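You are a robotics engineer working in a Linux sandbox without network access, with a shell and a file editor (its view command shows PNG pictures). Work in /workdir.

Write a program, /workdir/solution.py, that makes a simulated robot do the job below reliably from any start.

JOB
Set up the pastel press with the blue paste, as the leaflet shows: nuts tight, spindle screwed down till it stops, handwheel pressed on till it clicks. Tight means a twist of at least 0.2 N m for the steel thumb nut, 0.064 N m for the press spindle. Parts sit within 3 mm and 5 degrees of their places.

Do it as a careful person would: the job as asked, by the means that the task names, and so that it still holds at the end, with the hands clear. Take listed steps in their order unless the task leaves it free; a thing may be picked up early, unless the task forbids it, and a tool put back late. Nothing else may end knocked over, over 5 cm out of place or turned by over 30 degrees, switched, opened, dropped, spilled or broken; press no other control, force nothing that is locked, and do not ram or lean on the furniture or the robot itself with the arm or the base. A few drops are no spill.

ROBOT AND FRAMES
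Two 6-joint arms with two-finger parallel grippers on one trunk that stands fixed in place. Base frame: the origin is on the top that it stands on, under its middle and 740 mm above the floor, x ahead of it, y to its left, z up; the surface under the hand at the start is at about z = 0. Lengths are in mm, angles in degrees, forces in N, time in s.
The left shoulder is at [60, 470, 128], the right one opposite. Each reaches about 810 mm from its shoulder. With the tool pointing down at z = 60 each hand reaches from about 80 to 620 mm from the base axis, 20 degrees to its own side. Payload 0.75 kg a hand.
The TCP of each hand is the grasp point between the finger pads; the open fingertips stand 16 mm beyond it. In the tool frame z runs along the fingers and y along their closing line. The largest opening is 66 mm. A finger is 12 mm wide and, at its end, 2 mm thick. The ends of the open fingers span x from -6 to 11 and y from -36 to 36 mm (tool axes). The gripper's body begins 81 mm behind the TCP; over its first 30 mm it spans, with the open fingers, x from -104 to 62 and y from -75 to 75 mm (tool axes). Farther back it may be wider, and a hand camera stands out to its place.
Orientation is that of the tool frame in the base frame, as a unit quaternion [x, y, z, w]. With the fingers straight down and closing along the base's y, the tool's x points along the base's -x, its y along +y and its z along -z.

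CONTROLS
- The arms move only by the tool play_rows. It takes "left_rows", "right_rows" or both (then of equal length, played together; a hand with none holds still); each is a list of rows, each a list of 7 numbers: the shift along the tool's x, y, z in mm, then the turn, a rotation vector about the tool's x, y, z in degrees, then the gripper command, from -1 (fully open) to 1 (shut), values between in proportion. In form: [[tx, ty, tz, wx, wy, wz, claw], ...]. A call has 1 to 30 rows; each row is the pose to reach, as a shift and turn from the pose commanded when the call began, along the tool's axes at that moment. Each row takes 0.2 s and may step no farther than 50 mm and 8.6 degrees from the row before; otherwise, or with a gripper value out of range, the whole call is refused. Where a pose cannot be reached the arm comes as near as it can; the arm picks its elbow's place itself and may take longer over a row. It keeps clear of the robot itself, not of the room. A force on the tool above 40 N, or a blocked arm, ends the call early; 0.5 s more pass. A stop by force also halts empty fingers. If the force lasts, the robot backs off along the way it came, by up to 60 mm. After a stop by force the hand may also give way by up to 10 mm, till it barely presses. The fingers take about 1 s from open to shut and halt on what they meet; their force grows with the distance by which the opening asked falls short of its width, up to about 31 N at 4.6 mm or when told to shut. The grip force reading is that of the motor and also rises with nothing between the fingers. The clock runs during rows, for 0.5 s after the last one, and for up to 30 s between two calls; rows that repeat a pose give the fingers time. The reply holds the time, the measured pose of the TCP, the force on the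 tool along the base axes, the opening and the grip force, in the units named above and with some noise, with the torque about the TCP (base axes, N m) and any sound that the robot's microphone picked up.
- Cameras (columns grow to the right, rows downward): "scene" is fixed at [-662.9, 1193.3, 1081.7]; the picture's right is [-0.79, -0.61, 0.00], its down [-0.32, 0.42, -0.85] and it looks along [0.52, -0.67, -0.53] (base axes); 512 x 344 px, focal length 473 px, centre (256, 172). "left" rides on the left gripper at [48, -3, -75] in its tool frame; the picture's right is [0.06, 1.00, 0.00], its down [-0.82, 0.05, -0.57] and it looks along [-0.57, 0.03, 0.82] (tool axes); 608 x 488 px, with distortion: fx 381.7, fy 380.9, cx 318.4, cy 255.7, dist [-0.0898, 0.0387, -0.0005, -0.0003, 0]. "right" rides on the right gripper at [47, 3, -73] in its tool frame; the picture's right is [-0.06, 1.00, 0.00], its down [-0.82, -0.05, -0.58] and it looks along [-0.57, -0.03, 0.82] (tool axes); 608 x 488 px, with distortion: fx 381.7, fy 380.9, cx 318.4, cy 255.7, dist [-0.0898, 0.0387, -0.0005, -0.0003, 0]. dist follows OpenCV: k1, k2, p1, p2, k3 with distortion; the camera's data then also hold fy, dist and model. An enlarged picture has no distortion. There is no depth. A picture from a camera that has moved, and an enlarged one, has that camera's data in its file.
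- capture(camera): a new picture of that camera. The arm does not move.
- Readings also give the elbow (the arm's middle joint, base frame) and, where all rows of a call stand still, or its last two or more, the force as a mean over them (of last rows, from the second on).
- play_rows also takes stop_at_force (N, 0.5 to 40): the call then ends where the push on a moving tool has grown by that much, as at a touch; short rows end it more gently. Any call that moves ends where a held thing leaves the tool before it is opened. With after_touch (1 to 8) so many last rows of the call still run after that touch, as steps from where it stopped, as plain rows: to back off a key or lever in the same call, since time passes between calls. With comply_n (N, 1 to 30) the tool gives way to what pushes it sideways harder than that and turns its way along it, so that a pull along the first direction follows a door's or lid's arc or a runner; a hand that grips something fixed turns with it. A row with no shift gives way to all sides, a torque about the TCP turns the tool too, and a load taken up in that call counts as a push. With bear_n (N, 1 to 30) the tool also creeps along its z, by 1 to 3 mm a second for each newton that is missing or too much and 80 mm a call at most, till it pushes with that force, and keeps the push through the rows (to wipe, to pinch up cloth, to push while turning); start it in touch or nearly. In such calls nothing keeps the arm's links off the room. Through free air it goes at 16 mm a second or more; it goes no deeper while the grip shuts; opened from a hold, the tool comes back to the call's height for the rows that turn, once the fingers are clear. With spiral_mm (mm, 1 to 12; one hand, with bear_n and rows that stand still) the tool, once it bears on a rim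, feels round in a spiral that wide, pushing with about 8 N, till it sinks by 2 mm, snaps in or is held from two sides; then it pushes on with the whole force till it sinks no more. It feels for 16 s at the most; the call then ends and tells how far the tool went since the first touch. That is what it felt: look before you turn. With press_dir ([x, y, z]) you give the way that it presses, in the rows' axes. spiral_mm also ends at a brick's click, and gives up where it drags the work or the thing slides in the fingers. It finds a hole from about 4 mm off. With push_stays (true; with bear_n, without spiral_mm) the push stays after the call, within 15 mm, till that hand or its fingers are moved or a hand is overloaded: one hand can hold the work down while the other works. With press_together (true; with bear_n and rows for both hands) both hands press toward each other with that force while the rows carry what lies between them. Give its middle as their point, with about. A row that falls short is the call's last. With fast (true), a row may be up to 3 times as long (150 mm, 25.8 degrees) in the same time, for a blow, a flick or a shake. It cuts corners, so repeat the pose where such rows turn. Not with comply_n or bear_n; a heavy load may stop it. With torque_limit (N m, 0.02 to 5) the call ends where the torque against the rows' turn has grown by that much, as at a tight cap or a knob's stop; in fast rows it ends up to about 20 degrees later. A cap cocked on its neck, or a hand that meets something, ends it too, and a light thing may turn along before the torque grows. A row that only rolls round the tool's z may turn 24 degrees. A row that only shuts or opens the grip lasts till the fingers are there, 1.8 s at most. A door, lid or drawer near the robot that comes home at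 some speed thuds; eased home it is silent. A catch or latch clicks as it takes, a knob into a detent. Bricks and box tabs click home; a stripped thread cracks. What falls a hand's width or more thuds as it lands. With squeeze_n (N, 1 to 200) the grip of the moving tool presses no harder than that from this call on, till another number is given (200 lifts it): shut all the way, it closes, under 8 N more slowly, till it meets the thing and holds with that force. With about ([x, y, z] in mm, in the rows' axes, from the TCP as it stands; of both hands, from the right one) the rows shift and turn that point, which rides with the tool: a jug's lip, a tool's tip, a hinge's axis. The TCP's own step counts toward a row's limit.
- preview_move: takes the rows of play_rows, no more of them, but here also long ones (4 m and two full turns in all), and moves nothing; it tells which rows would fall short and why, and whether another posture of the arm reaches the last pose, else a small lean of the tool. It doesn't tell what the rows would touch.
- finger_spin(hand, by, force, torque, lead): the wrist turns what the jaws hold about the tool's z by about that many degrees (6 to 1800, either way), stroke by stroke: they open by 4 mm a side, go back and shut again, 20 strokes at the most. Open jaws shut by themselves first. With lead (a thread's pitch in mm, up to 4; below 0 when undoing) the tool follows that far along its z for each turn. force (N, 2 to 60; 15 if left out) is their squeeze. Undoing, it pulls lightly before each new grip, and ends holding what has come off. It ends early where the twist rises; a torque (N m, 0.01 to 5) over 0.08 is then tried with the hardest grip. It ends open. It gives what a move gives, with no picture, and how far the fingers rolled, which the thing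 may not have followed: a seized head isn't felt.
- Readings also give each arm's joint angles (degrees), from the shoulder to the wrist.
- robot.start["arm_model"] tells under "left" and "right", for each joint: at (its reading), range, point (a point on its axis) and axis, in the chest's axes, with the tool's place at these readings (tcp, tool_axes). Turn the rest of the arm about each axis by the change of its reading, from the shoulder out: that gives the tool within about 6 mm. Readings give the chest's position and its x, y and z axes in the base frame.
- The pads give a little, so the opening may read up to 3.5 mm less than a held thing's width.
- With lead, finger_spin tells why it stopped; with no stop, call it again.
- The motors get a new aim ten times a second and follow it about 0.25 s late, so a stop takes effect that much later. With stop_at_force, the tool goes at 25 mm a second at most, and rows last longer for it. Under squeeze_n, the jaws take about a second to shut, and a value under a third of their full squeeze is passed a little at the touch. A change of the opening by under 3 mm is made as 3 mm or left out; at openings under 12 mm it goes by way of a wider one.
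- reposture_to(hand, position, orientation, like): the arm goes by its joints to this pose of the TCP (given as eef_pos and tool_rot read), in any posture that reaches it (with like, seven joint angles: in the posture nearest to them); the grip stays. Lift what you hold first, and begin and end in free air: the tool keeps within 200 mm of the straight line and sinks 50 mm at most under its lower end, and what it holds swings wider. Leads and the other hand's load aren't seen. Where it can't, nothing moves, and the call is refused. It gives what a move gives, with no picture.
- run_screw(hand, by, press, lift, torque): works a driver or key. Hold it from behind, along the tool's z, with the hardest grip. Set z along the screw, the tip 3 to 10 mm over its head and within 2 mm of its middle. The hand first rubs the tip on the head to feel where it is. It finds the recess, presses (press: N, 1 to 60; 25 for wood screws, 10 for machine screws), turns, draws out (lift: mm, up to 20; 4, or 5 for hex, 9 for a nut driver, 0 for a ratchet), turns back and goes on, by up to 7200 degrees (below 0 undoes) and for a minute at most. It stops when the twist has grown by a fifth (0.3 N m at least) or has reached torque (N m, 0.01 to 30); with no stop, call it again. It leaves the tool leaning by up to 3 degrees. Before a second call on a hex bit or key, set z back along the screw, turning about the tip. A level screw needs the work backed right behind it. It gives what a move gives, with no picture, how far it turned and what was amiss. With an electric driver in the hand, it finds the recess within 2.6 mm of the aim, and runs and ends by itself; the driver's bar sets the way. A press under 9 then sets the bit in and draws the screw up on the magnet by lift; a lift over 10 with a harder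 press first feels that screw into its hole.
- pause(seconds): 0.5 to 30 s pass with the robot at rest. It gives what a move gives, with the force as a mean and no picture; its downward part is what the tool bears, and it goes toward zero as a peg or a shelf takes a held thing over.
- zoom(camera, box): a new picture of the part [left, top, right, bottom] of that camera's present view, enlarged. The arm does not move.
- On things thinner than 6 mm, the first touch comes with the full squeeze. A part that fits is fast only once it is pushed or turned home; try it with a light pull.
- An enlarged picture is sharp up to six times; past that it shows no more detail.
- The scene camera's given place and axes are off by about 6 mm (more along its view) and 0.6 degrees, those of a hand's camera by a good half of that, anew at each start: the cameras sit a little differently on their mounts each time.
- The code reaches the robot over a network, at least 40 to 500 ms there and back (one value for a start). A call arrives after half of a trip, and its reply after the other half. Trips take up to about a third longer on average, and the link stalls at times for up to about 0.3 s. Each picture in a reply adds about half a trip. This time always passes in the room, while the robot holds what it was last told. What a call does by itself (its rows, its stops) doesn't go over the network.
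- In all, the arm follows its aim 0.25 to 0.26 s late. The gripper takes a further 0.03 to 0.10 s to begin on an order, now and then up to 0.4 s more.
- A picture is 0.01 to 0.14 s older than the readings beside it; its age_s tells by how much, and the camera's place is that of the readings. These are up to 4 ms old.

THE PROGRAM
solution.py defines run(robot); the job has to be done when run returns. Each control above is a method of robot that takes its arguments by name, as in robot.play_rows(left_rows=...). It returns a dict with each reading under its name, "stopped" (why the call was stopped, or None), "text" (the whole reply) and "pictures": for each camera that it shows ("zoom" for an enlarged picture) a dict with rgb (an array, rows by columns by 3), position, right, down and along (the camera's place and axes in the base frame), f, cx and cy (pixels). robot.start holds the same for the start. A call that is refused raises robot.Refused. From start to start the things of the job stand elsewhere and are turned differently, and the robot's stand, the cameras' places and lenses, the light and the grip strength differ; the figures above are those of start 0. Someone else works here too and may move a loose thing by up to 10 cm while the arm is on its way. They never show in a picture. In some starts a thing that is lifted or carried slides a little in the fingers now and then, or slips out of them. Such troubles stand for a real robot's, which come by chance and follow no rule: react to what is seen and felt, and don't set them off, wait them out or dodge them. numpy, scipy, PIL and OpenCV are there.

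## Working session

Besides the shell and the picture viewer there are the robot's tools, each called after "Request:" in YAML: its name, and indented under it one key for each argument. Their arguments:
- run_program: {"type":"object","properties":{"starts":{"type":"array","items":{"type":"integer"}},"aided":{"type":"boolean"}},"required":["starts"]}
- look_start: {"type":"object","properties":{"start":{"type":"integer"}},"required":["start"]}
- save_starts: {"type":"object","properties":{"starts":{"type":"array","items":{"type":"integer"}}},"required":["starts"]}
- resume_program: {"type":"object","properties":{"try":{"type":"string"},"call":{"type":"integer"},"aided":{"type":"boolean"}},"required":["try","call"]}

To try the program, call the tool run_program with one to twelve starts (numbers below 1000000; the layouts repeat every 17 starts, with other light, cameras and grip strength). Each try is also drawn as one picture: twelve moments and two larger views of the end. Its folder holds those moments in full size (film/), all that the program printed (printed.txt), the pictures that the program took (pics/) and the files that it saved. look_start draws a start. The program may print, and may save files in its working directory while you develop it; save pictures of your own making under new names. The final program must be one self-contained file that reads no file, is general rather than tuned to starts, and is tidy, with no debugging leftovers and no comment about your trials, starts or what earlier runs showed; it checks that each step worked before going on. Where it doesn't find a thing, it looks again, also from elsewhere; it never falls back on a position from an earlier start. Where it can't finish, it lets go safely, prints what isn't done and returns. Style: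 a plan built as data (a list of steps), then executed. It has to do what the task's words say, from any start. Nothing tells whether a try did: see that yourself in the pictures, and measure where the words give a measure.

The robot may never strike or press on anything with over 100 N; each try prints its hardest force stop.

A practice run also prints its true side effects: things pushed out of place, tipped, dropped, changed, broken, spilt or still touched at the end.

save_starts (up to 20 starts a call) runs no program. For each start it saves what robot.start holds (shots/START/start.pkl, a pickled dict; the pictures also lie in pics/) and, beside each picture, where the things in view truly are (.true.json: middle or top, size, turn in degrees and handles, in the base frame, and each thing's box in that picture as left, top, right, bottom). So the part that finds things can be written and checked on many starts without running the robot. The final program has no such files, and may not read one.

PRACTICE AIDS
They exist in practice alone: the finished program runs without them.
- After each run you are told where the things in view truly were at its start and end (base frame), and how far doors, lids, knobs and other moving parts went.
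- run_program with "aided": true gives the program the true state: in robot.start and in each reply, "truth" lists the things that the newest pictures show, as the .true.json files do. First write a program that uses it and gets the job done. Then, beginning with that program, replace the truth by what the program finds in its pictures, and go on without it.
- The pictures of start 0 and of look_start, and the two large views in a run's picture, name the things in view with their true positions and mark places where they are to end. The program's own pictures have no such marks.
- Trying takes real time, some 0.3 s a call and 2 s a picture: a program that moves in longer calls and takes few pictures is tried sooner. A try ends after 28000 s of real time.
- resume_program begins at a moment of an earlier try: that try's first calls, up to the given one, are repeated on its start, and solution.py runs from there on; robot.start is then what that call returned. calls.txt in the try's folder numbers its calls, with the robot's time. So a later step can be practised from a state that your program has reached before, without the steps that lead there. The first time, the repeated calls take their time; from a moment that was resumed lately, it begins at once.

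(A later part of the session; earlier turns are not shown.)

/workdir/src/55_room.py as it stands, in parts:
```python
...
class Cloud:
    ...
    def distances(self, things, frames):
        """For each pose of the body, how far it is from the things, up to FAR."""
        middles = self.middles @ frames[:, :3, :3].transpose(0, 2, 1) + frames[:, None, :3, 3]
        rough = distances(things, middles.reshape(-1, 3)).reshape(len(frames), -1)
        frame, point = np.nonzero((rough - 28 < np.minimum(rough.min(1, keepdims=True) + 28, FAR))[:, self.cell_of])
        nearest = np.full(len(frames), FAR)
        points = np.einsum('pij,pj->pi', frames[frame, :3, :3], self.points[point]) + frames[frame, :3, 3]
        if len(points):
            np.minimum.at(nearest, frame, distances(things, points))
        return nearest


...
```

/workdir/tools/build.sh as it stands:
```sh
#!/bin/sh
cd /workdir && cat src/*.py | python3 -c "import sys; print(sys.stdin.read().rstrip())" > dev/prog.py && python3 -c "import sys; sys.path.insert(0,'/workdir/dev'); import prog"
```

```bash
cd /workdir && sed -i 's/reshape(len(frames), -1)/reshape(middles.shape[:2])/' src/55_room.py && sh tools/build.sh && python3 tmp/t9.py 0 1 2 5 6 7 8 11 12 14 15
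```

```text
0 (260, -100)  tra:l10 c15/r0 c41 die:l-58 c41 bar:l-58 c54 slu:r-10 c8 pis:r-10 c17 yok:r0 c2 nut:r0 c1/r0:320 nut:r0 c4/r0:270 spi:r0 c1/r0:260 han:r0 c2/r0 c29 9.9s
1 (310, -50)  tra:l0 c5/l0 c39 die:l-58 c38 bar:l10 c21 slu:l-20 c17 pis:l-20 c13 yok:r0 c2 nut:r0 c1/r0:310 nut:r-10 c8/l10:160 spi:r0 c6/r0:260 han:r-10 c6/r-10 c43 8.9s
2 (360, -100)  tra:l-32 c34/r0 c42 die:r-58 c47 bar:r0 c0 slu:r0 c2 pis:r-32 c20 yok:r0 c2 nut:r0 c1/r0:310 nut:r10 c14/r10:170 spi:r0 c2/r0:260 han:r0 c2/r0 c33 8.1s
5 (310, 0)  tra:l0 c6/l0 c40 die:l0 c20 bar:r10 c23 slu:l-10 c8 pis:l-10 c6 yok:r20 c37 nut:r-10 c5/r0:260 nut:l0 c0/l0:260 spi:r-20 c11/l20:130 han:l-20 c10/l-20 c58 7.2s
6 (360, 100)  tra:l0 c6/l0 c40 die:l0 c20 bar:l10 c13 slu:l0 c3 pis:l0 c1 yok:r-45 c28 nut:l-10 c6/l10:170 nut:l0 c0/l0:310 spi:r45 c27/l0:260 han:l-32 c18/l0 c33 4.7s
7 (260, -150)  tra:r0 c31/r0 c42 die:r0 c20 bar:r-58 c49 slu:r-32 c28 pis:l-58 c44 yok:r0 c1 nut:r0 c1/r0:320 nut:r0 c6/r0:320 spi:r0 c1/r0:320 han:r0 c2/r0 c28 8.2s
8 (260, 50)  tra:l0 c6/r0 c39 die:l0 c20 bar:l0 c1 slu:l0 c2 pis:l0 c1 yok:r-20 c20 nut:r0 c5/l0:260 nut:l-20 c11/l0:320 spi:r-20 c12/l0:260 han:r-20 c13/l0 c31 5.1s
11 (310, 50)  tra:l0 c6/r0 c41 die:l0 c27 bar:r-58 c49 slu:l0 c2 pis:l0 c1 yok:r20 c16 nut:r-10 c7/r10:160 nut:l-10 c12/l0:310 spi:l-10 c6/l0:260 han:r-32 c19/l-10 c43 8.5s
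12 (360, 0)  tra:l0 c5/l0 c39 die:l0 c22 bar:l10 c14 slu:l-10 c10 pis:l-10 c5 yok:r-20 c16 nut:r-10 c6/r0:260 nut:r32 c18/l0:260 spi:l-20 c10/l32:120 han:r-20 c12/l-20 c66 5.6s
14 (360, -100)  tra:l32 c81/r0 c40 die:r0 c20 bar:l-58 c76 slu:l32 c38 pis:l-45 c39 yok:-- nut:r0 c0/r0:310 nut:r-10 c6/r10:170 spi:r0 c1/r0:260 han:r0 c2/r0 c33 7.3s
15 (260, 0)  tra:l0 c5/l0 c40 die:l0 c20 bar:r0 c0 slu:l0 c3 pis:l0 c1 yok:r-10 c12 nut:r-10 c5/r0:260 nut:r20 c12/l0:260 spi:r-10 c6/l10:160 han:r-10 c7/l-10 c47 5.4s
```

Request:
run_program:
  starts: [0,1,2,3,4,5,6,7,8,9,10,12]
  aided: true

```text
start 0: the program ran to its end; ended at 1399 s after 580 calls; force stops 1, the hardest at 64 N; side effects: none; picture: runs/028_start0/film.png
truly, at the start (base frame, mm): catch tray middle [188.0, 314.0, 8.0], turned 79.0 degrees; brass die middle [184.0, 103.0, 16.0], turned -112.0 degrees; steel barrel middle [279.0, 412.0, 35.0], turned 102.0 degrees; blue paste slug middle [280.0, 66.0, 23.0], turned 157.0 degrees; white piston middle [340.0, -91.0, 16.0], turned 156.0 degrees; red yoke middle [230.0, -422.0, 11.0], turned -2.0 degrees; steel thumb nut middle [258.0, -247.0, 8.0], turned -92.0 degrees; press spindle middle [30.0, -256.0, 37.0], turned 87.0 degrees; black handwheel middle [273.0, -543.0, 9.0], turned -156.0 degrees; press leaflet middle [509.0, 95.0, 133.0], turned -96.0 degrees
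truly, at the end (base frame, mm): catch tray middle [235.0, -99.0, 16.0], turned -89.0 degrees; steel barrel middle [259.0, -100.0, 93.0], turned 67.0 degrees; white piston middle [260.0, -100.0, 132.0], turned -95.0 degrees; red yoke middle [259.0, -101.0, 167.0], turned 90.0 degrees; steel thumb nut middle [260.0, -42.0, 177.0], turned 7.0 degrees; black handwheel middle [259.0, -101.0, 219.0], turned -66.0 degrees; yellow paste tub middle [600.0, -480.0, 40.0], turned -81.0 degrees; green paste tub middle [588.0, -595.0, 40.0], turned -95.0 degrees
While trying to slide the catch tray under the bridge: the left arm does not come to rest where it should.
While trying to put the blue paste in the barrel: the slug is not where it was.
While trying to tighten the right thumb nut: the fingers came off the nut.
While trying to tighten the right thumb nut: the nut is not tight yet.

start 1: the program ran to its end; ended at 1880 s after 737 calls; force stops 0; side effects: none; picture: runs/028_start1/film.png
truly, at the start (base frame, mm): catch tray middle [369.0, 274.0, 8.0], turned -6.0 degrees; brass die middle [349.0, 76.0, 16.0], turned 42.0 degrees; steel barrel middle [223.0, 390.0, 35.0], turned 155.0 degrees; blue paste slug middle [261.0, 198.0, 23.0], turned 21.0 degrees; white piston middle [125.0, 202.0, 16.0], turned -70.0 degrees; red yoke middle [166.0, -222.0, 11.0], turned 14.0 degrees; steel thumb nut middle [373.0, -314.0, 8.0], turned 42.0 degrees; steel thumb nut middle [207.0, -383.0, 8.0], turned -99.0 degrees; press spindle middle [414.0, -99.0, 37.0], turned -129.0 degrees; black handwheel middle [415.0, -184.0, 9.0], turned -95.0 degrees; press leaflet middle [611.0, 231.0, 133.0], turned -92.0 degrees
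truly, at the end (base frame, mm): catch tray middle [285.0, -51.0, 16.0], turned 90.0 degrees; steel barrel middle [309.0, -49.0, 93.0], turned -85.0 degrees; white piston middle [308.0, -49.0, 132.0], turned 158.0 degrees; red yoke middle [310.0, -51.0, 167.0], turned 90.0 degrees; steel thumb nut middle [310.0, -108.0, 177.0], turned 48.0 degrees; steel thumb nut middle [310.0, 8.0, 184.0], turned -84.0 degrees; press spindle middle [414.0, -99.0, 37.0], turned -129.0 degrees; black handwheel middle [415.0, -184.0, 9.0], turned -95.0 degrees
While trying to set the yoke on the posts: the yoke does not go in.
While trying to tighten the left thumb nut: the nut does not sit as it should.
While trying to tighten the left thumb nut: the nut is not where it was.
While trying to tighten the left thumb nut: no nut is to be seen.
While trying to tighten the left thumb nut: no nut is to be seen.
While trying to tighten the left thumb nut: no nut is to be seen.
While trying to tighten the left thumb nut: no nut is to be seen.
While trying to tighten the left thumb nut: the right arm was stopped on its way.
While trying to tighten the left thumb nut: no nut is to be seen.

start 2: the program ran to its end; ended at 1487 s after 731 calls; force stops 0; side effects: none; picture: runs/028_start2/film.png
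truly, at the start (base frame, mm): catch tray middle [360.0, 322.0, 8.0], turned -30.0 degrees; brass die middle [466.0, 108.0, 16.0], turned -26.0 degrees; steel barrel middle [227.0, 0.0, 35.0], turned -22.0 degrees; blue paste slug middle [452.0, -136.0, 23.0], turned -88.0 degrees; white piston middle [361.0, 123.0, 16.0], turned 162.0 degrees; red yoke middle [246.0, -367.0, 11.0], turned 146.0 degrees; steel thumb nut middle [276.0, -233.0, 8.0], turned -107.0 degrees; steel thumb nut middle [482.0, -278.0, 8.0], turned -170.0 degrees; press spindle middle [329.0, -241.0, 37.0], turned 157.0 degrees; black handwheel middle [62.0, -180.0, 9.0], turned 124.0 degrees; press leaflet middle [627.0, 181.0, 133.0], turned -86.0 degrees
truly, at the end (base frame, mm): catch tray middle [334.0, -99.0, 16.0], turned 87.0 degrees; brass die middle [359.0, -101.0, 54.0], turned 57.0 degrees; steel barrel middle [360.0, -101.0, 93.0], turned -33.0 degrees; white piston middle [360.0, -101.0, 132.0], turned 102.0 degrees; red yoke middle [361.0, -100.0, 167.0], turned -90.0 degrees; steel thumb nut middle [360.0, -42.0, 185.0], turned -59.0 degrees; steel thumb nut middle [360.0, -158.0, 177.0], turned -164.0 degrees; press spindle middle [329.0, -241.0, 37.0], turned 157.0 degrees; black handwheel middle [62.0, -180.0, 9.0], turned 124.0 degrees
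While trying to tighten the right thumb nut: the nut is not tight yet.
While trying to tighten the left thumb nut: the right arm does not come to rest where it should.
While trying to tighten the left thumb nut: the nut does not sit as it should.
While trying to tighten the left thumb nut: no nut is to be seen.
While trying to tighten the left thumb nut: no nut is to be seen.
While trying to tighten the left thumb nut: no nut is to be seen.
While trying to tighten the left thumb nut: no nut is to be seen.
While trying to tighten the left thumb nut: no nut is to be seen.
While trying to tighten the left thumb nut: no nut is to be seen.

start 3: the program ran to its end; ended at 1160 s after 539 calls; force stops 0; side effects: none; picture: runs/028_start3/film.png
truly, at the start (base frame, mm): catch tray middle [137.0, 252.0, 8.0], turned -53.0 degrees; brass die middle [189.0, 129.0, 16.0], turned 46.0 degrees; steel barrel middle [287.0, 160.0, 35.0], turned -122.0 degrees; blue paste slug middle [409.0, 13.0, 23.0], turned 131.0 degrees; white piston middle [403.0, 175.0, 16.0], turned 123.0 degrees; red yoke middle [546.0, -236.0, 11.0], turned 61.0 degrees; steel thumb nut middle [422.0, -103.0, 8.0], turned 39.0 degrees; steel thumb nut middle [351.0, -339.0, 8.0], turned 120.0 degrees; press spindle middle [240.0, -235.0, 37.0], turned 68.0 degrees; press leaflet middle [604.0, 204.0, 133.0], turned -93.0 degrees
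truly, at the end (base frame, mm): catch tray middle [239.0, -56.0, 16.0], turned 98.0 degrees; brass die middle [189.0, 129.0, 16.0], turned 46.0 degrees; steel barrel middle [287.0, 160.0, 35.0], turned -122.0 degrees; white piston middle [403.0, 175.0, 16.0], turned 123.0 degrees; steel thumb nut middle [422.0, -103.0, 8.0], turned 39.0 degrees; press spindle middle [240.0, -235.0, 37.0], turned 68.0 degrees; black handwheel middle [171.0, -293.0, 9.0], turned 6.0 degrees; green paste tub middle [638.0, -545.0, 40.0], turned -95.0 degrees; purple paste tub middle [650.0, -660.0, 40.0], turned -109.0 degrees; yellow paste tub middle [650.0, -430.0, 40.0], turned -81.0 degrees
While trying to slide the catch tray under the bridge: the tray was not gripped.
While trying to slide the catch tray under the bridge: the tray is not where it was.
While trying to slide the catch tray under the bridge: no tray is to be seen.
While trying to slide the catch tray under the bridge: no tray is to be seen.
While trying to slide the catch tray under the bridge: no tray is to be seen.
While trying to slide the catch tray under the bridge: no tray is to be seen.
While trying to slide the catch tray under the bridge: no tray is to be seen.
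While trying to slide the catch tray under the bridge: the tray is out of reach.

start 4: the program ran to its end; ended at 474 s after 229 calls; force stops 0; side effects: none; picture: runs/028_start4/film.png
truly, at the start (base frame, mm): catch tray middle [240.0, 166.0, 8.0], turned -18.0 degrees; brass die middle [236.0, 337.0, 16.0], turned -177.0 degrees; steel barrel middle [141.0, 143.0, 35.0], turned -33.0 degrees; blue paste slug middle [379.0, 173.0, 23.0], turned 139.0 degrees; white piston middle [399.0, 51.0, 16.0], turned -165.0 degrees; red yoke middle [9.0, -234.0, 11.0], turned 54.0 degrees; steel thumb nut middle [407.0, -87.0, 8.0], turned -55.0 degrees; steel thumb nut middle [310.0, -423.0, 8.0], turned -100.0 degrees; press spindle middle [261.0, -235.0, 37.0], turned 139.0 degrees; black handwheel middle [159.0, -124.0, 9.0], turned 85.0 degrees; press leaflet middle [589.0, 295.0, 133.0], turned -94.0 degrees
truly, at the end (base frame, mm): catch tray middle [239.0, -52.0, 16.0], turned 91.0 degrees; brass die middle [236.0, 337.0, 16.0], turned -177.0 degrees; steel barrel middle [141.0, 143.0, 35.0], turned -33.0 degrees; blue paste slug middle [379.0, 173.0, 23.0], turned 139.0 degrees; white piston middle [399.0, 51.0, 16.0], turned -165.0 degrees; red yoke middle [9.0, -234.0, 11.0], turned 54.0 degrees; steel thumb nut middle [407.0, -87.0, 8.0], turned -55.0 degrees; steel thumb nut middle [310.0, -423.0, 8.0], turned -100.0 degrees; press spindle middle [261.0, -235.0, 37.0], turned 139.0 degrees; black handwheel middle [159.0, -124.0, 9.0], turned 85.0 degrees
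While trying to slide the catch tray under the bridge: the tray is not where it was.
While trying to slide the catch tray under the bridge: no tray is to be seen.
While trying to slide the catch tray under the bridge: the tray is not where it was.
While trying to slide the catch tray under the bridge: the tray is not where it was.
While trying to slide the catch tray under the bridge: the tray is out of reach.
While trying to slide the catch tray under the bridge: the tray is out of reach.
While trying to slide the catch tray under the bridge: the tray is out of reach.
While trying to slide the catch tray under the bridge: the tray is out of reach.

start 5: the program ran to its end; ended at 736 s after 377 calls; force stops 0; side effects: none; picture: runs/028_start5/film.png
truly, at the start (base frame, mm): catch tray middle [210.0, 386.0, 8.0], turned -67.0 degrees; brass die middle [205.0, 285.0, 16.0], turned -6.0 degrees; steel barrel middle [468.0, -41.0, 35.0], turned 96.0 degrees; blue paste slug middle [442.0, 194.0, 23.0], turned -13.0 degrees; white piston middle [336.0, 170.0, 16.0], turned -69.0 degrees; red yoke middle [337.0, -279.0, 11.0], turned -146.0 degrees; steel thumb nut middle [425.0, 86.0, 8.0], turned -160.0 degrees; steel thumb nut middle [484.0, -101.0, 8.0], turned -179.0 degrees; press spindle middle [212.0, -230.0, 37.0], turned -154.0 degrees; black handwheel middle [175.0, -155.0, 9.0], turned -149.0 degrees; press leaflet middle [606.0, 293.0, 133.0], turned -92.0 degrees
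truly, at the end (base frame, mm): catch tray middle [218.0, -4.0, 16.0], turned -86.0 degrees; brass die middle [205.0, 285.0, 16.0], turned -6.0 degrees; steel barrel middle [468.0, -41.0, 35.0], turned 96.0 degrees; blue paste slug middle [442.0, 194.0, 23.0], turned -13.0 degrees; white piston middle [336.0, 170.0, 16.0], turned -69.0 degrees; red yoke middle [337.0, -279.0, 11.0], turned -146.0 degrees; steel thumb nut middle [425.0, 86.0, 8.0], turned -160.0 degrees; steel thumb nut middle [484.0, -101.0, 8.0], turned -179.0 degrees; press spindle middle [212.0, -230.0, 37.0], turned -154.0 degrees; black handwheel middle [175.0, -155.0, 9.0], turned -149.0 degrees; purple paste tub middle [650.0, -610.0, 40.0], turned -109.0 degrees; green paste tub middle [638.0, -495.0, 40.0], turned -95.0 degrees; yellow paste tub middle [650.0, -380.0, 40.0], turned -81.0 degrees; press leaflet middle [606.0, 293.0, 133.0], turned -92.0 degrees
While trying to slide the catch tray under the bridge: the left hand was stopped on its way.
While trying to slide the catch tray under the bridge: the tray is not where it was.
While trying to slide the catch tray under the bridge: the tray does not sit as it should.
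While trying to slide the catch tray under the bridge: no tray is to be seen.
While trying to slide the catch tray under the bridge: no tray is to be seen.
While trying to slide the catch tray under the bridge: no tray is to be seen.
While trying to slide the catch tray under the bridge: no tray is to be seen.
While trying to slide the catch tray under the bridge: no tray is to be seen.

start 6: the program ran to its end; ended at 697 s after 318 calls; force stops 0; side effects: press yoke is still touched; picture: runs/028_start6/film.png
truly, at the start (base frame, mm): catch tray middle [286.0, 315.0, 8.0], turned -91.0 degrees; brass die middle [407.0, 306.0, 16.0], turned 55.0 degrees; steel barrel middle [472.0, 95.0, 35.0], turned -131.0 degrees; blue paste slug middle [149.0, 347.0, 23.0], turned -160.0 degrees; white piston middle [145.0, 149.0, 16.0], turned -119.0 degrees; red yoke middle [405.0, -270.0, 11.0], turned 133.0 degrees; steel thumb nut middle [119.0, -58.0, 8.0], turned 126.0 degrees; steel thumb nut middle [200.0, -10.0, 8.0], turned 153.0 degrees; press spindle middle [201.0, -259.0, 37.0], turned -146.0 degrees; black handwheel middle [198.0, -183.0, 9.0], turned -29.0 degrees
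truly, at the end (base frame, mm): catch tray middle [335.0, 99.0, 16.0], turned -90.0 degrees; brass die middle [360.0, 100.0, 54.0], turned 20.0 degrees; steel barrel middle [359.0, 100.0, 93.0], turned 73.0 degrees; white piston middle [360.0, 99.0, 132.0], turned -95.0 degrees; red yoke middle [358.0, 100.0, 254.0], turned -91.0 degrees; steel thumb nut middle [119.0, -58.0, 8.0], turned 126.0 degrees; steel thumb nut middle [200.0, -10.0, 8.0], turned 153.0 degrees; press spindle middle [201.0, -259.0, 37.0], turned -146.0 degrees; black handwheel middle [198.0, -183.0, 9.0], turned -29.0 degrees; press leaflet middle [625.0, 483.0, 133.0], turned -89.0 degrees
While trying to set the yoke on the posts: the right arm does not come to rest where it should.
While trying to set the yoke on the posts: the yoke does not go in.
While trying to set the yoke on the posts: the yoke does not go in.
While trying to set the yoke on the posts: the yoke does not go in.
While trying to set the yoke on the posts: the yoke does not go in.
While trying to set the yoke on the posts: the yoke does not go in.
While trying to set the yoke on the posts: the yoke does not go in.
While trying to set the yoke on the posts: the yoke does not go in.

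start 7: the program ran to its end; ended at 1499 s after 731 calls; force stops 0; side effects: none; picture: runs/028_start7/film.png
truly, at the start (base frame, mm): catch tray middle [202.0, -9.0, 8.0], turned -105.0 degrees; brass die middle [404.0, -70.0, 16.0], turned -30.0 degrees; steel barrel middle [315.0, 85.0, 35.0], turned 138.0 degrees; blue paste slug middle [199.0, 174.0, 23.0], turned 64.0 degrees; white piston middle [372.0, 248.0, 16.0], turned 111.0 degrees; red yoke middle [300.0, -455.0, 11.0], turned -164.0 degrees; steel thumb nut middle [38.0, -322.0, 8.0], turned -171.0 degrees; steel thumb nut middle [107.0, -182.0, 8.0], turned 165.0 degrees; press spindle middle [357.0, -326.0, 37.0], turned -11.0 degrees; black handwheel middle [287.0, -312.0, 9.0], turned 64.0 degrees; press leaflet middle [540.0, 202.0, 133.0], turned -86.0 degrees
truly, at the end (base frame, mm): catch tray middle [193.0, -150.0, 16.0], turned -88.0 degrees; steel barrel middle [261.0, -149.0, 93.0], turned 138.0 degrees; red yoke middle [259.0, -151.0, 167.0], turned -90.0 degrees; steel thumb nut middle [260.0, -92.0, 185.0], turned 151.0 degrees; steel thumb nut middle [260.0, -208.0, 177.0], turned 108.0 degrees; press spindle middle [357.0, -326.0, 37.0], turned -11.0 degrees; black handwheel middle [287.0, -312.0, 9.0], turned 64.0 degrees; press leaflet middle [540.0, 202.0, 133.0], turned -86.0 degrees; plaster cube middle [520.0, 860.0, 30.0], turned -60.0 degrees; yellow paste tub middle [600.0, -530.0, 40.0], turned -81.0 degrees
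While trying to tighten the right thumb nut: the nut is not tight yet.
While trying to tighten the left thumb nut: the nut does not sit as it should.
While trying to tighten the left thumb nut: no nut is to be seen.
While trying to tighten the left thumb nut: the nut is not where it was.
While trying to tighten the left thumb nut: no nut is to be seen.
While trying to tighten the left thumb nut: no nut is to be seen.
While trying to tighten the left thumb nut: no nut is to be seen.
While trying to tighten the left thumb nut: the right arm was stopped on its way.
While trying to tighten the left thumb nut: no nut is to be seen.

start 8: the program ran to its end; ended at 697 s after 333 calls; force stops 0; side effects: none; picture: runs/028_start8/film.png
truly, at the start (base frame, mm): catch tray middle [293.0, 441.0, 8.0], turned -170.0 degrees; brass die middle [294.0, 319.0, 16.0], turned -7.0 degrees; steel barrel middle [247.0, 193.0, 35.0], turned 99.0 degrees; blue paste slug middle [389.0, 122.0, 23.0], turned -53.0 degrees; white piston middle [324.0, 248.0, 16.0], turned -158.0 degrees; red yoke middle [-10.0, -187.0, 11.0], turned 91.0 degrees; steel thumb nut middle [464.0, 1.0, 8.0], turned -111.0 degrees; steel thumb nut middle [81.0, -111.0, 8.0], turned -49.0 degrees; press spindle middle [127.0, -190.0, 37.0], turned -4.0 degrees; black handwheel middle [148.0, -278.0, 9.0], turned 140.0 degrees; press leaflet middle [527.0, 405.0, 133.0], turned -98.0 degrees; green paste tub middle [588.0, -445.0, 40.0], turned -95.0 degrees; purple paste tub middle [600.0, -560.0, 40.0], turned -109.0 degrees; yellow paste tub middle [600.0, -330.0, 40.0], turned -81.0 degrees
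truly, at the end (base frame, mm): catch tray middle [193.0, 48.0, 16.0], turned 91.0 degrees; brass die middle [294.0, 319.0, 16.0], turned -7.0 degrees; steel barrel middle [247.0, 193.0, 35.0], turned 99.0 degrees; blue paste slug middle [389.0, 122.0, 23.0], turned -53.0 degrees; white piston middle [324.0, 248.0, 16.0], turned -158.0 degrees; red yoke middle [-10.0, -187.0, 11.0], turned 91.0 degrees; steel thumb nut middle [464.0, 1.0, 8.0], turned -111.0 degrees; steel thumb nut middle [81.0, -111.0, 8.0], turned -49.0 degrees; press spindle middle [127.0, -190.0, 37.0], turned -4.0 degrees; black handwheel middle [148.0, -278.0, 9.0], turned 140.0 degrees; press leaflet middle [527.0, 405.0, 133.0], turned -98.0 degrees; green paste tub middle [588.0, -445.0, 40.0], turned -95.0 degrees; purple paste tub middle [600.0, -560.0, 40.0], turned -109.0 degrees; yellow paste tub middle [600.0, -330.0, 40.0], turned -81.0 degrees
While trying to slide the catch tray under the bridge: the tray does not sit as it should.
While trying to slide the catch tray under the bridge: no tray is to be seen.
While trying to slide the catch tray under the bridge: no tray is to be seen.
While trying to slide the catch tray under the bridge: the tray was not gripped.
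While trying to slide the catch tray under the bridge: the tray is not where it was.
While trying to slide the catch tray under the bridge: the tray is out of reach.
While trying to slide the catch tray under the bridge: the tray is out of reach.
While trying to slide the catch tray under the bridge: the tray is out of reach.

start 9: the program ran to its end; ended at 1664 s after 767 calls; force stops 0; side effects: none; picture: runs/028_start9/film.png
truly, at the start (base frame, mm): catch tray middle [283.0, 227.0, 8.0], turned -70.0 degrees; brass die middle [174.0, 279.0, 16.0], turned 13.0 degrees; steel barrel middle [398.0, 30.0, 35.0], turned 149.0 degrees; blue paste slug middle [495.0, -7.0, 23.0], turned 101.0 degrees; white piston middle [219.0, 437.0, 16.0], turned 18.0 degrees; red yoke middle [272.0, -490.0, 11.0], turned -86.0 degrees; steel thumb nut middle [440.0, -48.0, 8.0], turned -179.0 degrees; steel thumb nut middle [151.0, -340.0, 8.0], turned 53.0 degrees; press spindle middle [101.0, -221.0, 37.0], turned -98.0 degrees; black handwheel middle [399.0, -266.0, 9.0], turned 161.0 degrees; press leaflet middle [552.0, 368.0, 133.0], turned -105.0 degrees; green paste tub middle [638.0, -545.0, 40.0], turned -95.0 degrees
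truly, at the end (base frame, mm): catch tray middle [270.0, -50.0, 16.0], turned -89.0 degrees; brass die middle [309.0, -49.0, 54.0], turned -138.0 degrees; steel barrel middle [309.0, -50.0, 93.0], turned 90.0 degrees; white piston middle [308.0, -49.0, 132.0], turned -162.0 degrees; red yoke middle [310.0, -51.0, 167.0], turned 90.0 degrees; steel thumb nut middle [310.0, 8.0, 177.0], turned 173.0 degrees; steel thumb nut middle [310.0, -108.0, 177.0], turned 35.0 degrees; press spindle middle [310.0, -51.0, 186.0], turned -109.0 degrees; black handwheel middle [310.0, -51.0, 219.0], turned -126.0 degrees; press leaflet middle [552.0, 368.0, 133.0], turned -105.0 degrees
While trying to set the die in the bridge: the die has left the fingers.
While trying to set the die in the bridge: the right arm does not come to rest where it should.
While trying to put the blue paste in the barrel: the slug does not go in.
While trying to put the blue paste in the barrel: the right arm does not come to rest where it should.
While trying to put the blue paste in the barrel: the slug does not go in.
While trying to put the blue paste in the barrel: the slug does not go in.
While trying to set the yoke on the posts: the yoke does not go in.
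While trying to tighten the right thumb nut: the nut is not tight yet.
While trying to tighten the left thumb nut: the nut is not tight yet.
While trying to tighten the left thumb nut: the nut is not tight yet.
While trying to tighten the left thumb nut: the nut is not tight yet.
While trying to tighten the left thumb nut: the nut is not tight yet.
While trying to screw the spindle down till it stops: the spindle is not tight yet.
While trying to press the handwheel on till it clicks: the handwheel is not where it was.

start 10: the program ran to its end; ended at 1018 s after 465 calls; force stops 0; side effects: none; picture: runs/028_start10/film.png
truly, at the start (base frame, mm): catch tray middle [90.0, 292.0, 8.0], turned 175.0 degrees; brass die middle [278.0, 230.0, 16.0], turned -3.0 degrees; steel barrel middle [290.0, 61.0, 35.0], turned -2.0 degrees; blue paste slug middle [349.0, -10.0, 23.0], turned 78.0 degrees; white piston middle [280.0, 132.0, 16.0], turned -120.0 degrees; red yoke middle [433.0, -305.0, 11.0], turned 31.0 degrees; steel thumb nut middle [104.0, -326.0, 8.0], turned -23.0 degrees; steel thumb nut middle [96.0, -252.0, 8.0], turned -68.0 degrees; press spindle middle [367.0, -74.0, 37.0], turned -100.0 degrees; black handwheel middle [371.0, -169.0, 9.0], turned 91.0 degrees; press leaflet middle [531.0, 222.0, 133.0], turned -94.0 degrees
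truly, at the end (base frame, mm): catch tray middle [235.0, -99.0, 16.0], turned 90.0 degrees; brass die middle [260.0, -100.0, 54.0], turned -63.0 degrees; steel barrel middle [260.0, -100.0, 93.0], turned -134.0 degrees; blue paste slug middle [260.0, -101.0, 93.0], turned 77.0 degrees; white piston middle [260.0, -101.0, 132.0], turned 168.0 degrees; red yoke middle [260.0, -101.0, 167.0], turned 90.0 degrees; steel thumb nut middle [260.0, -42.0, 177.0], turned -69.0 degrees; steel thumb nut middle [260.0, -158.0, 177.0], turned -111.0 degrees; press spindle middle [260.0, -101.0, 186.0], turned -88.0 degrees; black handwheel middle [260.0, -101.0, 219.0], turned 106.0 degrees; press leaflet middle [531.0, 222.0, 133.0], turned -94.0 degrees; yellow paste tub middle [600.0, -480.0, 40.0], turned -81.0 degrees; green paste tub middle [588.0, -595.0, 40.0], turned -95.0 degrees
While trying to press the handwheel on till it clicks: the handwheel does not go in.

start 12: the program ran to its end; ended at 1282 s after 571 calls; force stops 0; side effects: none; picture: runs/028_start12/film.png
truly, at the start (base frame, mm): catch tray middle [227.0, 124.0, 8.0], turned -6.0 degrees; brass die middle [397.0, 206.0, 16.0], turned -100.0 degrees; steel barrel middle [93.0, 129.0, 35.0], turned -90.0 degrees; blue paste slug middle [455.0, 323.0, 23.0], turned 11.0 degrees; white piston middle [514.0, 113.0, 16.0], turned -40.0 degrees; red yoke middle [499.0, -57.0, 11.0], turned 107.0 degrees; steel thumb nut middle [408.0, -146.0, 8.0], turned -14.0 degrees; steel thumb nut middle [175.0, -294.0, 8.0], turned -26.0 degrees; press spindle middle [229.0, -111.0, 37.0], turned 104.0 degrees; black handwheel middle [426.0, -287.0, 9.0], turned -116.0 degrees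; press leaflet middle [634.0, 391.0, 133.0], turned -91.0 degrees
truly, at the end (base frame, mm): catch tray middle [334.0, 0.0, 16.0], turned 91.0 degrees; steel barrel middle [359.0, 2.0, 93.0], turned 91.0 degrees; white piston middle [358.0, 2.0, 132.0], turned -63.0 degrees; red yoke middle [361.0, -1.0, 167.0], turned 90.0 degrees; steel thumb nut middle [360.0, -58.0, 177.0], turned -31.0 degrees; steel thumb nut middle [360.0, 58.0, 177.0], turned 171.0 degrees; black handwheel middle [361.0, -1.0, 219.0], turned -79.0 degrees; press leaflet middle [634.0, 391.0, 133.0], turned -91.0 degrees
While trying to put the blue paste in the barrel: the left arm does not come to rest where it should.
While trying to set the yoke on the posts: the yoke does not go in.
While trying to set the yoke on the posts: the yoke does not go in.
While trying to tighten the right thumb nut: the fingers came off the nut.
```

```bash
cd /workdir; cat > tools/lg.sh <<'EOF'
#!/bin/sh
# lg.sh RUN from to [exclude-regex]
awk -v a=$2 -v b=$3 '{n=substr($1,2)+0; if($1 ~ /^\[/){on=(n>=a&&n<=b)}; if(on)print}' /workdir/runs/$1/log.txt | grep -Ev "${4:-route}" | sed 's/np.int32//g; s/  */ /g; s/\[ /[/g; s/ \]/]/g' | cut -c1-${W:-200}
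EOF
chmod +x tools/lg.sh; for k in 3 4 5; do echo == $k; tools/lg.sh 028_start$k 66 118 'route|lower ' | head -48; done
```

```text
== 3
[66] CHECKPOINT survey 147.3
[66] ACTION deliver tray 147.3
[66] GRIP tray left cost 6.56 lean 0.0 [134.35 252.37 0.]
[68] sight tray 1.0 158 [-1.18 -0.33 -2.36 0.03 -0.02 0.26]
[70] sight tray 1.0 257 [-0.4 0.29 -1.47 -0. -0.01 0.09]
[70] settle [0.73 -0.23 -0.24]
[74] gripped [0.25 -0.4 0.03] 50.4 32.7 [0.1 -0.4 11.2]
[77] held tray 0.92 298 [0.13 -0.44 0.16 -0.03 -0.02 0.03] slid 1.0 [-2.38 0.22 2.13 -0.05 -0.12 0.07]
[77] sight press 0.96 251 [-0.45 0.43 0.19 0.09 -0.05 0.05]
[77] hover [6.73 1.38 29.75 -0.16 -0.03 -0.39]
[77] TRUTH tray true-believed [-2.23 -0.4 3.25] at [-99. 1. 55.] yaw 90.0 tilt 0 believed tilt 0.16
[78] settle [0.77 0.04 0.74]
[79] settle [-0.58 -0.02 -0.52]
[80] settle [0.53 -0.39 0.25]
[81] settle [-0.62 0.76 -2.59]
[82] settle [0.11 -0.02 0.6]
[83] held tray 0.98 294 [0.23 0.03 -0.11 0.01 -0.06 -0.] slid 0.98 [0.27 0.03 -0.12 0.02 -0.08 -0.]
[83] sight press 1.0 67 [0.02 -0.09 -0.05 -0.09 -0. 0.04]
[83] hover [-0.1 0.03 0.71 -0.01 -0.03 -0.15]
[83] TRUTH tray true-believed [-1.39 -0.03 3.29] at [-105. 0. 26.] yaw 90.0 tilt 0 believed tilt 0.03
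[86] lowered 0.03 [1.25 -0.65 0.03 0.36 0.13 0.02]
[89] check tray 0.8 137 [-0.32 -1.91 -0.73 0.18 2.12 -0.08]
[89] TRUTH tray true-believed [-0.5 -2. 0.] at [-72. -2. 16.] yaw 91.0 tilt 0 believed tilt 0.0
[89] ACTION slide_home tray 192.1
[89] GRIP tray left cost 40.06 lean 0.0 [190.99 -51.33 8.]
[91] sight tray 0.73 150 [25.61 -0.19 2.45 -0.01 0.02 0.61]
[93] sight tray 0.69 227 [0.23 -0.24 1.19 -0. -0.08 0.41]
[93] settle [-0.76 -1.06 0.5]
[94] settle [1.86 0.71 -1.37]
[95] settle [-1.07 0.05 -1.64]
[99] gripped [-1.77 0.48 -0.79] 0.0 24.1 [-4.4 15.9 14.4]
[99] TROUBLE the tray was not gripped
[101] ACTION slide_home tray 212.6
[101] GRIP tray left cost 40.0 lean 0.0 [216.49 -51.6 8.]
[103] sight tray 0.24 157 [0.27 -2.35 -0.12 0.01 0. -0.02]
[103] TROUBLE the tray is not where it was
[104] ACTION deliver tray 217.4
[109] rated [('tray', 0.32, 0.31, [205.0, -36.0])]
[111] rated [('tray', 0.13, 0.29, [207.0, -71.0])]
[114] rated [('tray', 0.24, 0.45, [418.0, 170.0]), ('tray', 0.22, 0.27, [204.0, -38.0]), ('tray', 0.12, 0.25, [382.0, 175.0])]
[117] rated [('tray', 0.22, 0.31, [207.0, -65.0]), ('tray', 0.24, 0.26, [203.0, -24.0])]
== 4
[66] CHECKPOINT survey 139.9
[66] ACTION deliver tray 139.9
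[66] GRIP tray left cost 10.07 lean 10.0 [243.08 167.09 0.]
[68] sight tray 0.99 157 [-0.9 0.05 -1.86 0.04 0.01 0.23]
[70] sight tray 0.98 248 [-0.18 0.17 -0.84 0.11 -0.1 0.01]
[70] settle [0.34 -0.11 -0.35]
[74] gripped [0.43 -0.15 -0.82] 50.4 32.9 [0.7 -1. 4.7]
[78] held tray 0.94 281 [-0.87 -0.62 0.33 0.04 0.15 0.05] slid 0.98 [-3.89 0.14 2.73 0.04 0.42 -0.05]
[78] sight press 0.92 321 [0.3 0.25 0.08 0.04 0.04 0.03]
[78] hover [6.96 0.21 29.96 -0.06 0.03 -0.1]
[78] TRUTH tray true-believed [-1.47 0.78 1.04] at [-98. 1. 53.] yaw 90.0 tilt 0 believed tilt 0.07
[79] settle [-0.31 1.08 0.77]
[80] settle [1.13 -0.71 0.32]
[81] settle [-0.83 0.53 -2.94]
[82] settle [0.71 -0.31 1.17]
[83] settle [0.04 0.26 -1.26]
[84] held tray 0.91 283 [0.16 0.03 0.03 0.02 -0.05 0.04] slid 0.88 [3.07 0.56 -2.13 -0.03 -0.43 -0.06]
[84] sight press 0.99 167 [0.26 0.1 0.17 0.01 -0.11 0.02]
[84] hover [-0.13 0.26 -1.38 0.21 0.03 0.27]
[84] TRUTH tray true-believed [-1.37 0.77 1.38] at [-105. 1. 22.] yaw 90.0 tilt 0 believed tilt 0.21
[88] lowered 0.23 [1.96 -2.14 0.24 -0.24 -0.12 0.29]
[91] check tray 1.0 133 [0.02 -1.96 1.62 0.18 -0.67 0.44]
[91] TRUTH tray true-believed [0.5 -2. 0.] at [-71. -2. 16.] yaw 91.0 tilt 0 believed tilt 0.0
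[91] ACTION slide_home tray 184.4
[91] GRIP tray left cost 74.85 lean 0.0 [214.18 -51.24 8.]
[94] sight tray 0.45 64 [23.15 0.26 1.68 -0.01 0.03 -0.]
[94] TROUBLE the tray is not where it was
[95] ACTION deliver tray 195.5
[101] rated [('tray', 0.35, 0.31, [213.0, -25.0]), ('tray', 0.38, 0.26, [403.0, 47.0])]
[103] rated [('tray', 0.23, 0.3, [419.0, 53.0]), ('tray', 0.3, 0.25, [211.0, -25.0])]
[106] rated [('tray', 0.2, 0.26, [214.0, -29.0])]
[109] rated [('tray', 0.24, 0.27, [216.0, -72.0]), ('tray', 0.34, 0.25, [215.0, -14.0])]
[112] rated [('tray', 0.36, 0.29, [215.0, -51.0])]
[115] rated [('tray', 0.32, 0.31, [216.0, -47.0])]
[118] rated [('tray', 0.3, 0.28, [218.0, -47.0])]
== 5
[66] CHECKPOINT survey 141.6
[66] ACTION deliver tray 141.6
[66] GRIP tray left cost 6.82 lean 0.0 [210.53 387.47 0.]
[68] sight tray 1.0 154 [-0.68 0.41 -2.42 -0.01 0.04 -0.65]
[69] ! cut short chest axes: [[1.0, 0.0, 0.0], [0.0, 1.0, 0.0], [0.0, 0.0, 1.0]]
[69] TROUBLE the left hand was stopped on its way
[71] ACTION deliver tray 150.3
[71] GRIP tray left cost 6.9 lean 0.0 [209.98 387.76 0.]
[73] sight tray 0.15 157 [0.44 -1.31 0.19 0.01 0. -0.]
[73] TROUBLE the tray is not where it was
[74] ACTION deliver tray 154.1
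[78] rated [('tray', 0.89, 0.89, [276.0, 360.0]), ('tray', 0.46, 0.53, [311.0, 376.0])]
[78] GRIP tray left cost 6.31 lean 0.0 [276.44 360.25 0.]
[80] sight tray 0.99 145 [-5.85 -4.52 -2.28 -0.02 0.06 0.03]
[82] sight tray 0.88 260 [4.15 2.53 1.01 -0.06 -0.25 0.1]
[82] settle [-3.68 -1.64 -1.47]
[83] settle [0.7 -0.49 0.14]
[87] gripped [0.2 0.54 -0.06] 50.3 26.8 [0.2 -1. 5.8]
[90] held tray 0.85 295 [-1.8 0.12 -0.93 0.02 -0.1 -0.24] slid 0.93 [3.31 2.82 8.99 -0.18 0.23 -0.28]
[90] sight press 0.97 269 [-0.41 0.69 -0.09 0.06 -0.03 0.01]
[90] hover [-0.07 3.94 22.65 0.18 0.59 0.08]
[90] TRUTH tray true-believed [8.48 -2.91 9.36] at [-95. 1. 54.] yaw -90.0 tilt 0 believed tilt 0.62
[91] settle [-0.3 0.89 0.02]
[92] settle [-0.23 -1.08 -0.47]
[93] settle [-0.26 0.74 -1.6]
[94] settle [0.38 0.63 -0.68]
[95] settle [-0.31 -1.16 1.72]
[96] settle [-0.23 0.83 -1.77]
[97] held tray 0.92 242 [-0.03 -0.01 -0.08 -0.02 -0.01 -0.01] slid 0.92 [-0.03 -0.01 -0.08 -0.05 -0.02 -0.01]
[97] sight press 0.95 126 [0.01 0.16 0.34 -0. -0.09 0.01]
[97] hover [-0.19 0.77 -1.8 0.33 0.13 0.05]
[97] TRUTH tray true-believed [8.67 -2.72 8.8] at [-95. -2. 29.] yaw -90.0 tilt 0 believed tilt 0.35
[99] lowered 0.3 [-27.09 0.61 0.58 1.65 2.2 -0.08]
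[102] check tray 0.38 117 [0.07 -0.76 0.36 0.09 -0.65 -0.33]
[102] TRUTH tray true-believed [-20.5 -4. 0.] at [-92. -4. 16.] yaw -86.0 tilt 8 believed tilt 0.0
[102] TROUBLE the tray does not sit as it should
[103] ACTION deliver tray 204.1
[107] rated []
[109] rated [('tray', 0.14, 0.26, [313.0, 162.0]), ('tray', 0.28, 0.26, [347.0, 143.0]), ('tray', 0.25, 0.26, [361.0, 183.0]), ('tray', 0.01, 0.26, [325.0, 198.0])]
[111] rated []
[113] rated []
[115] rated []
[117] rated []
```

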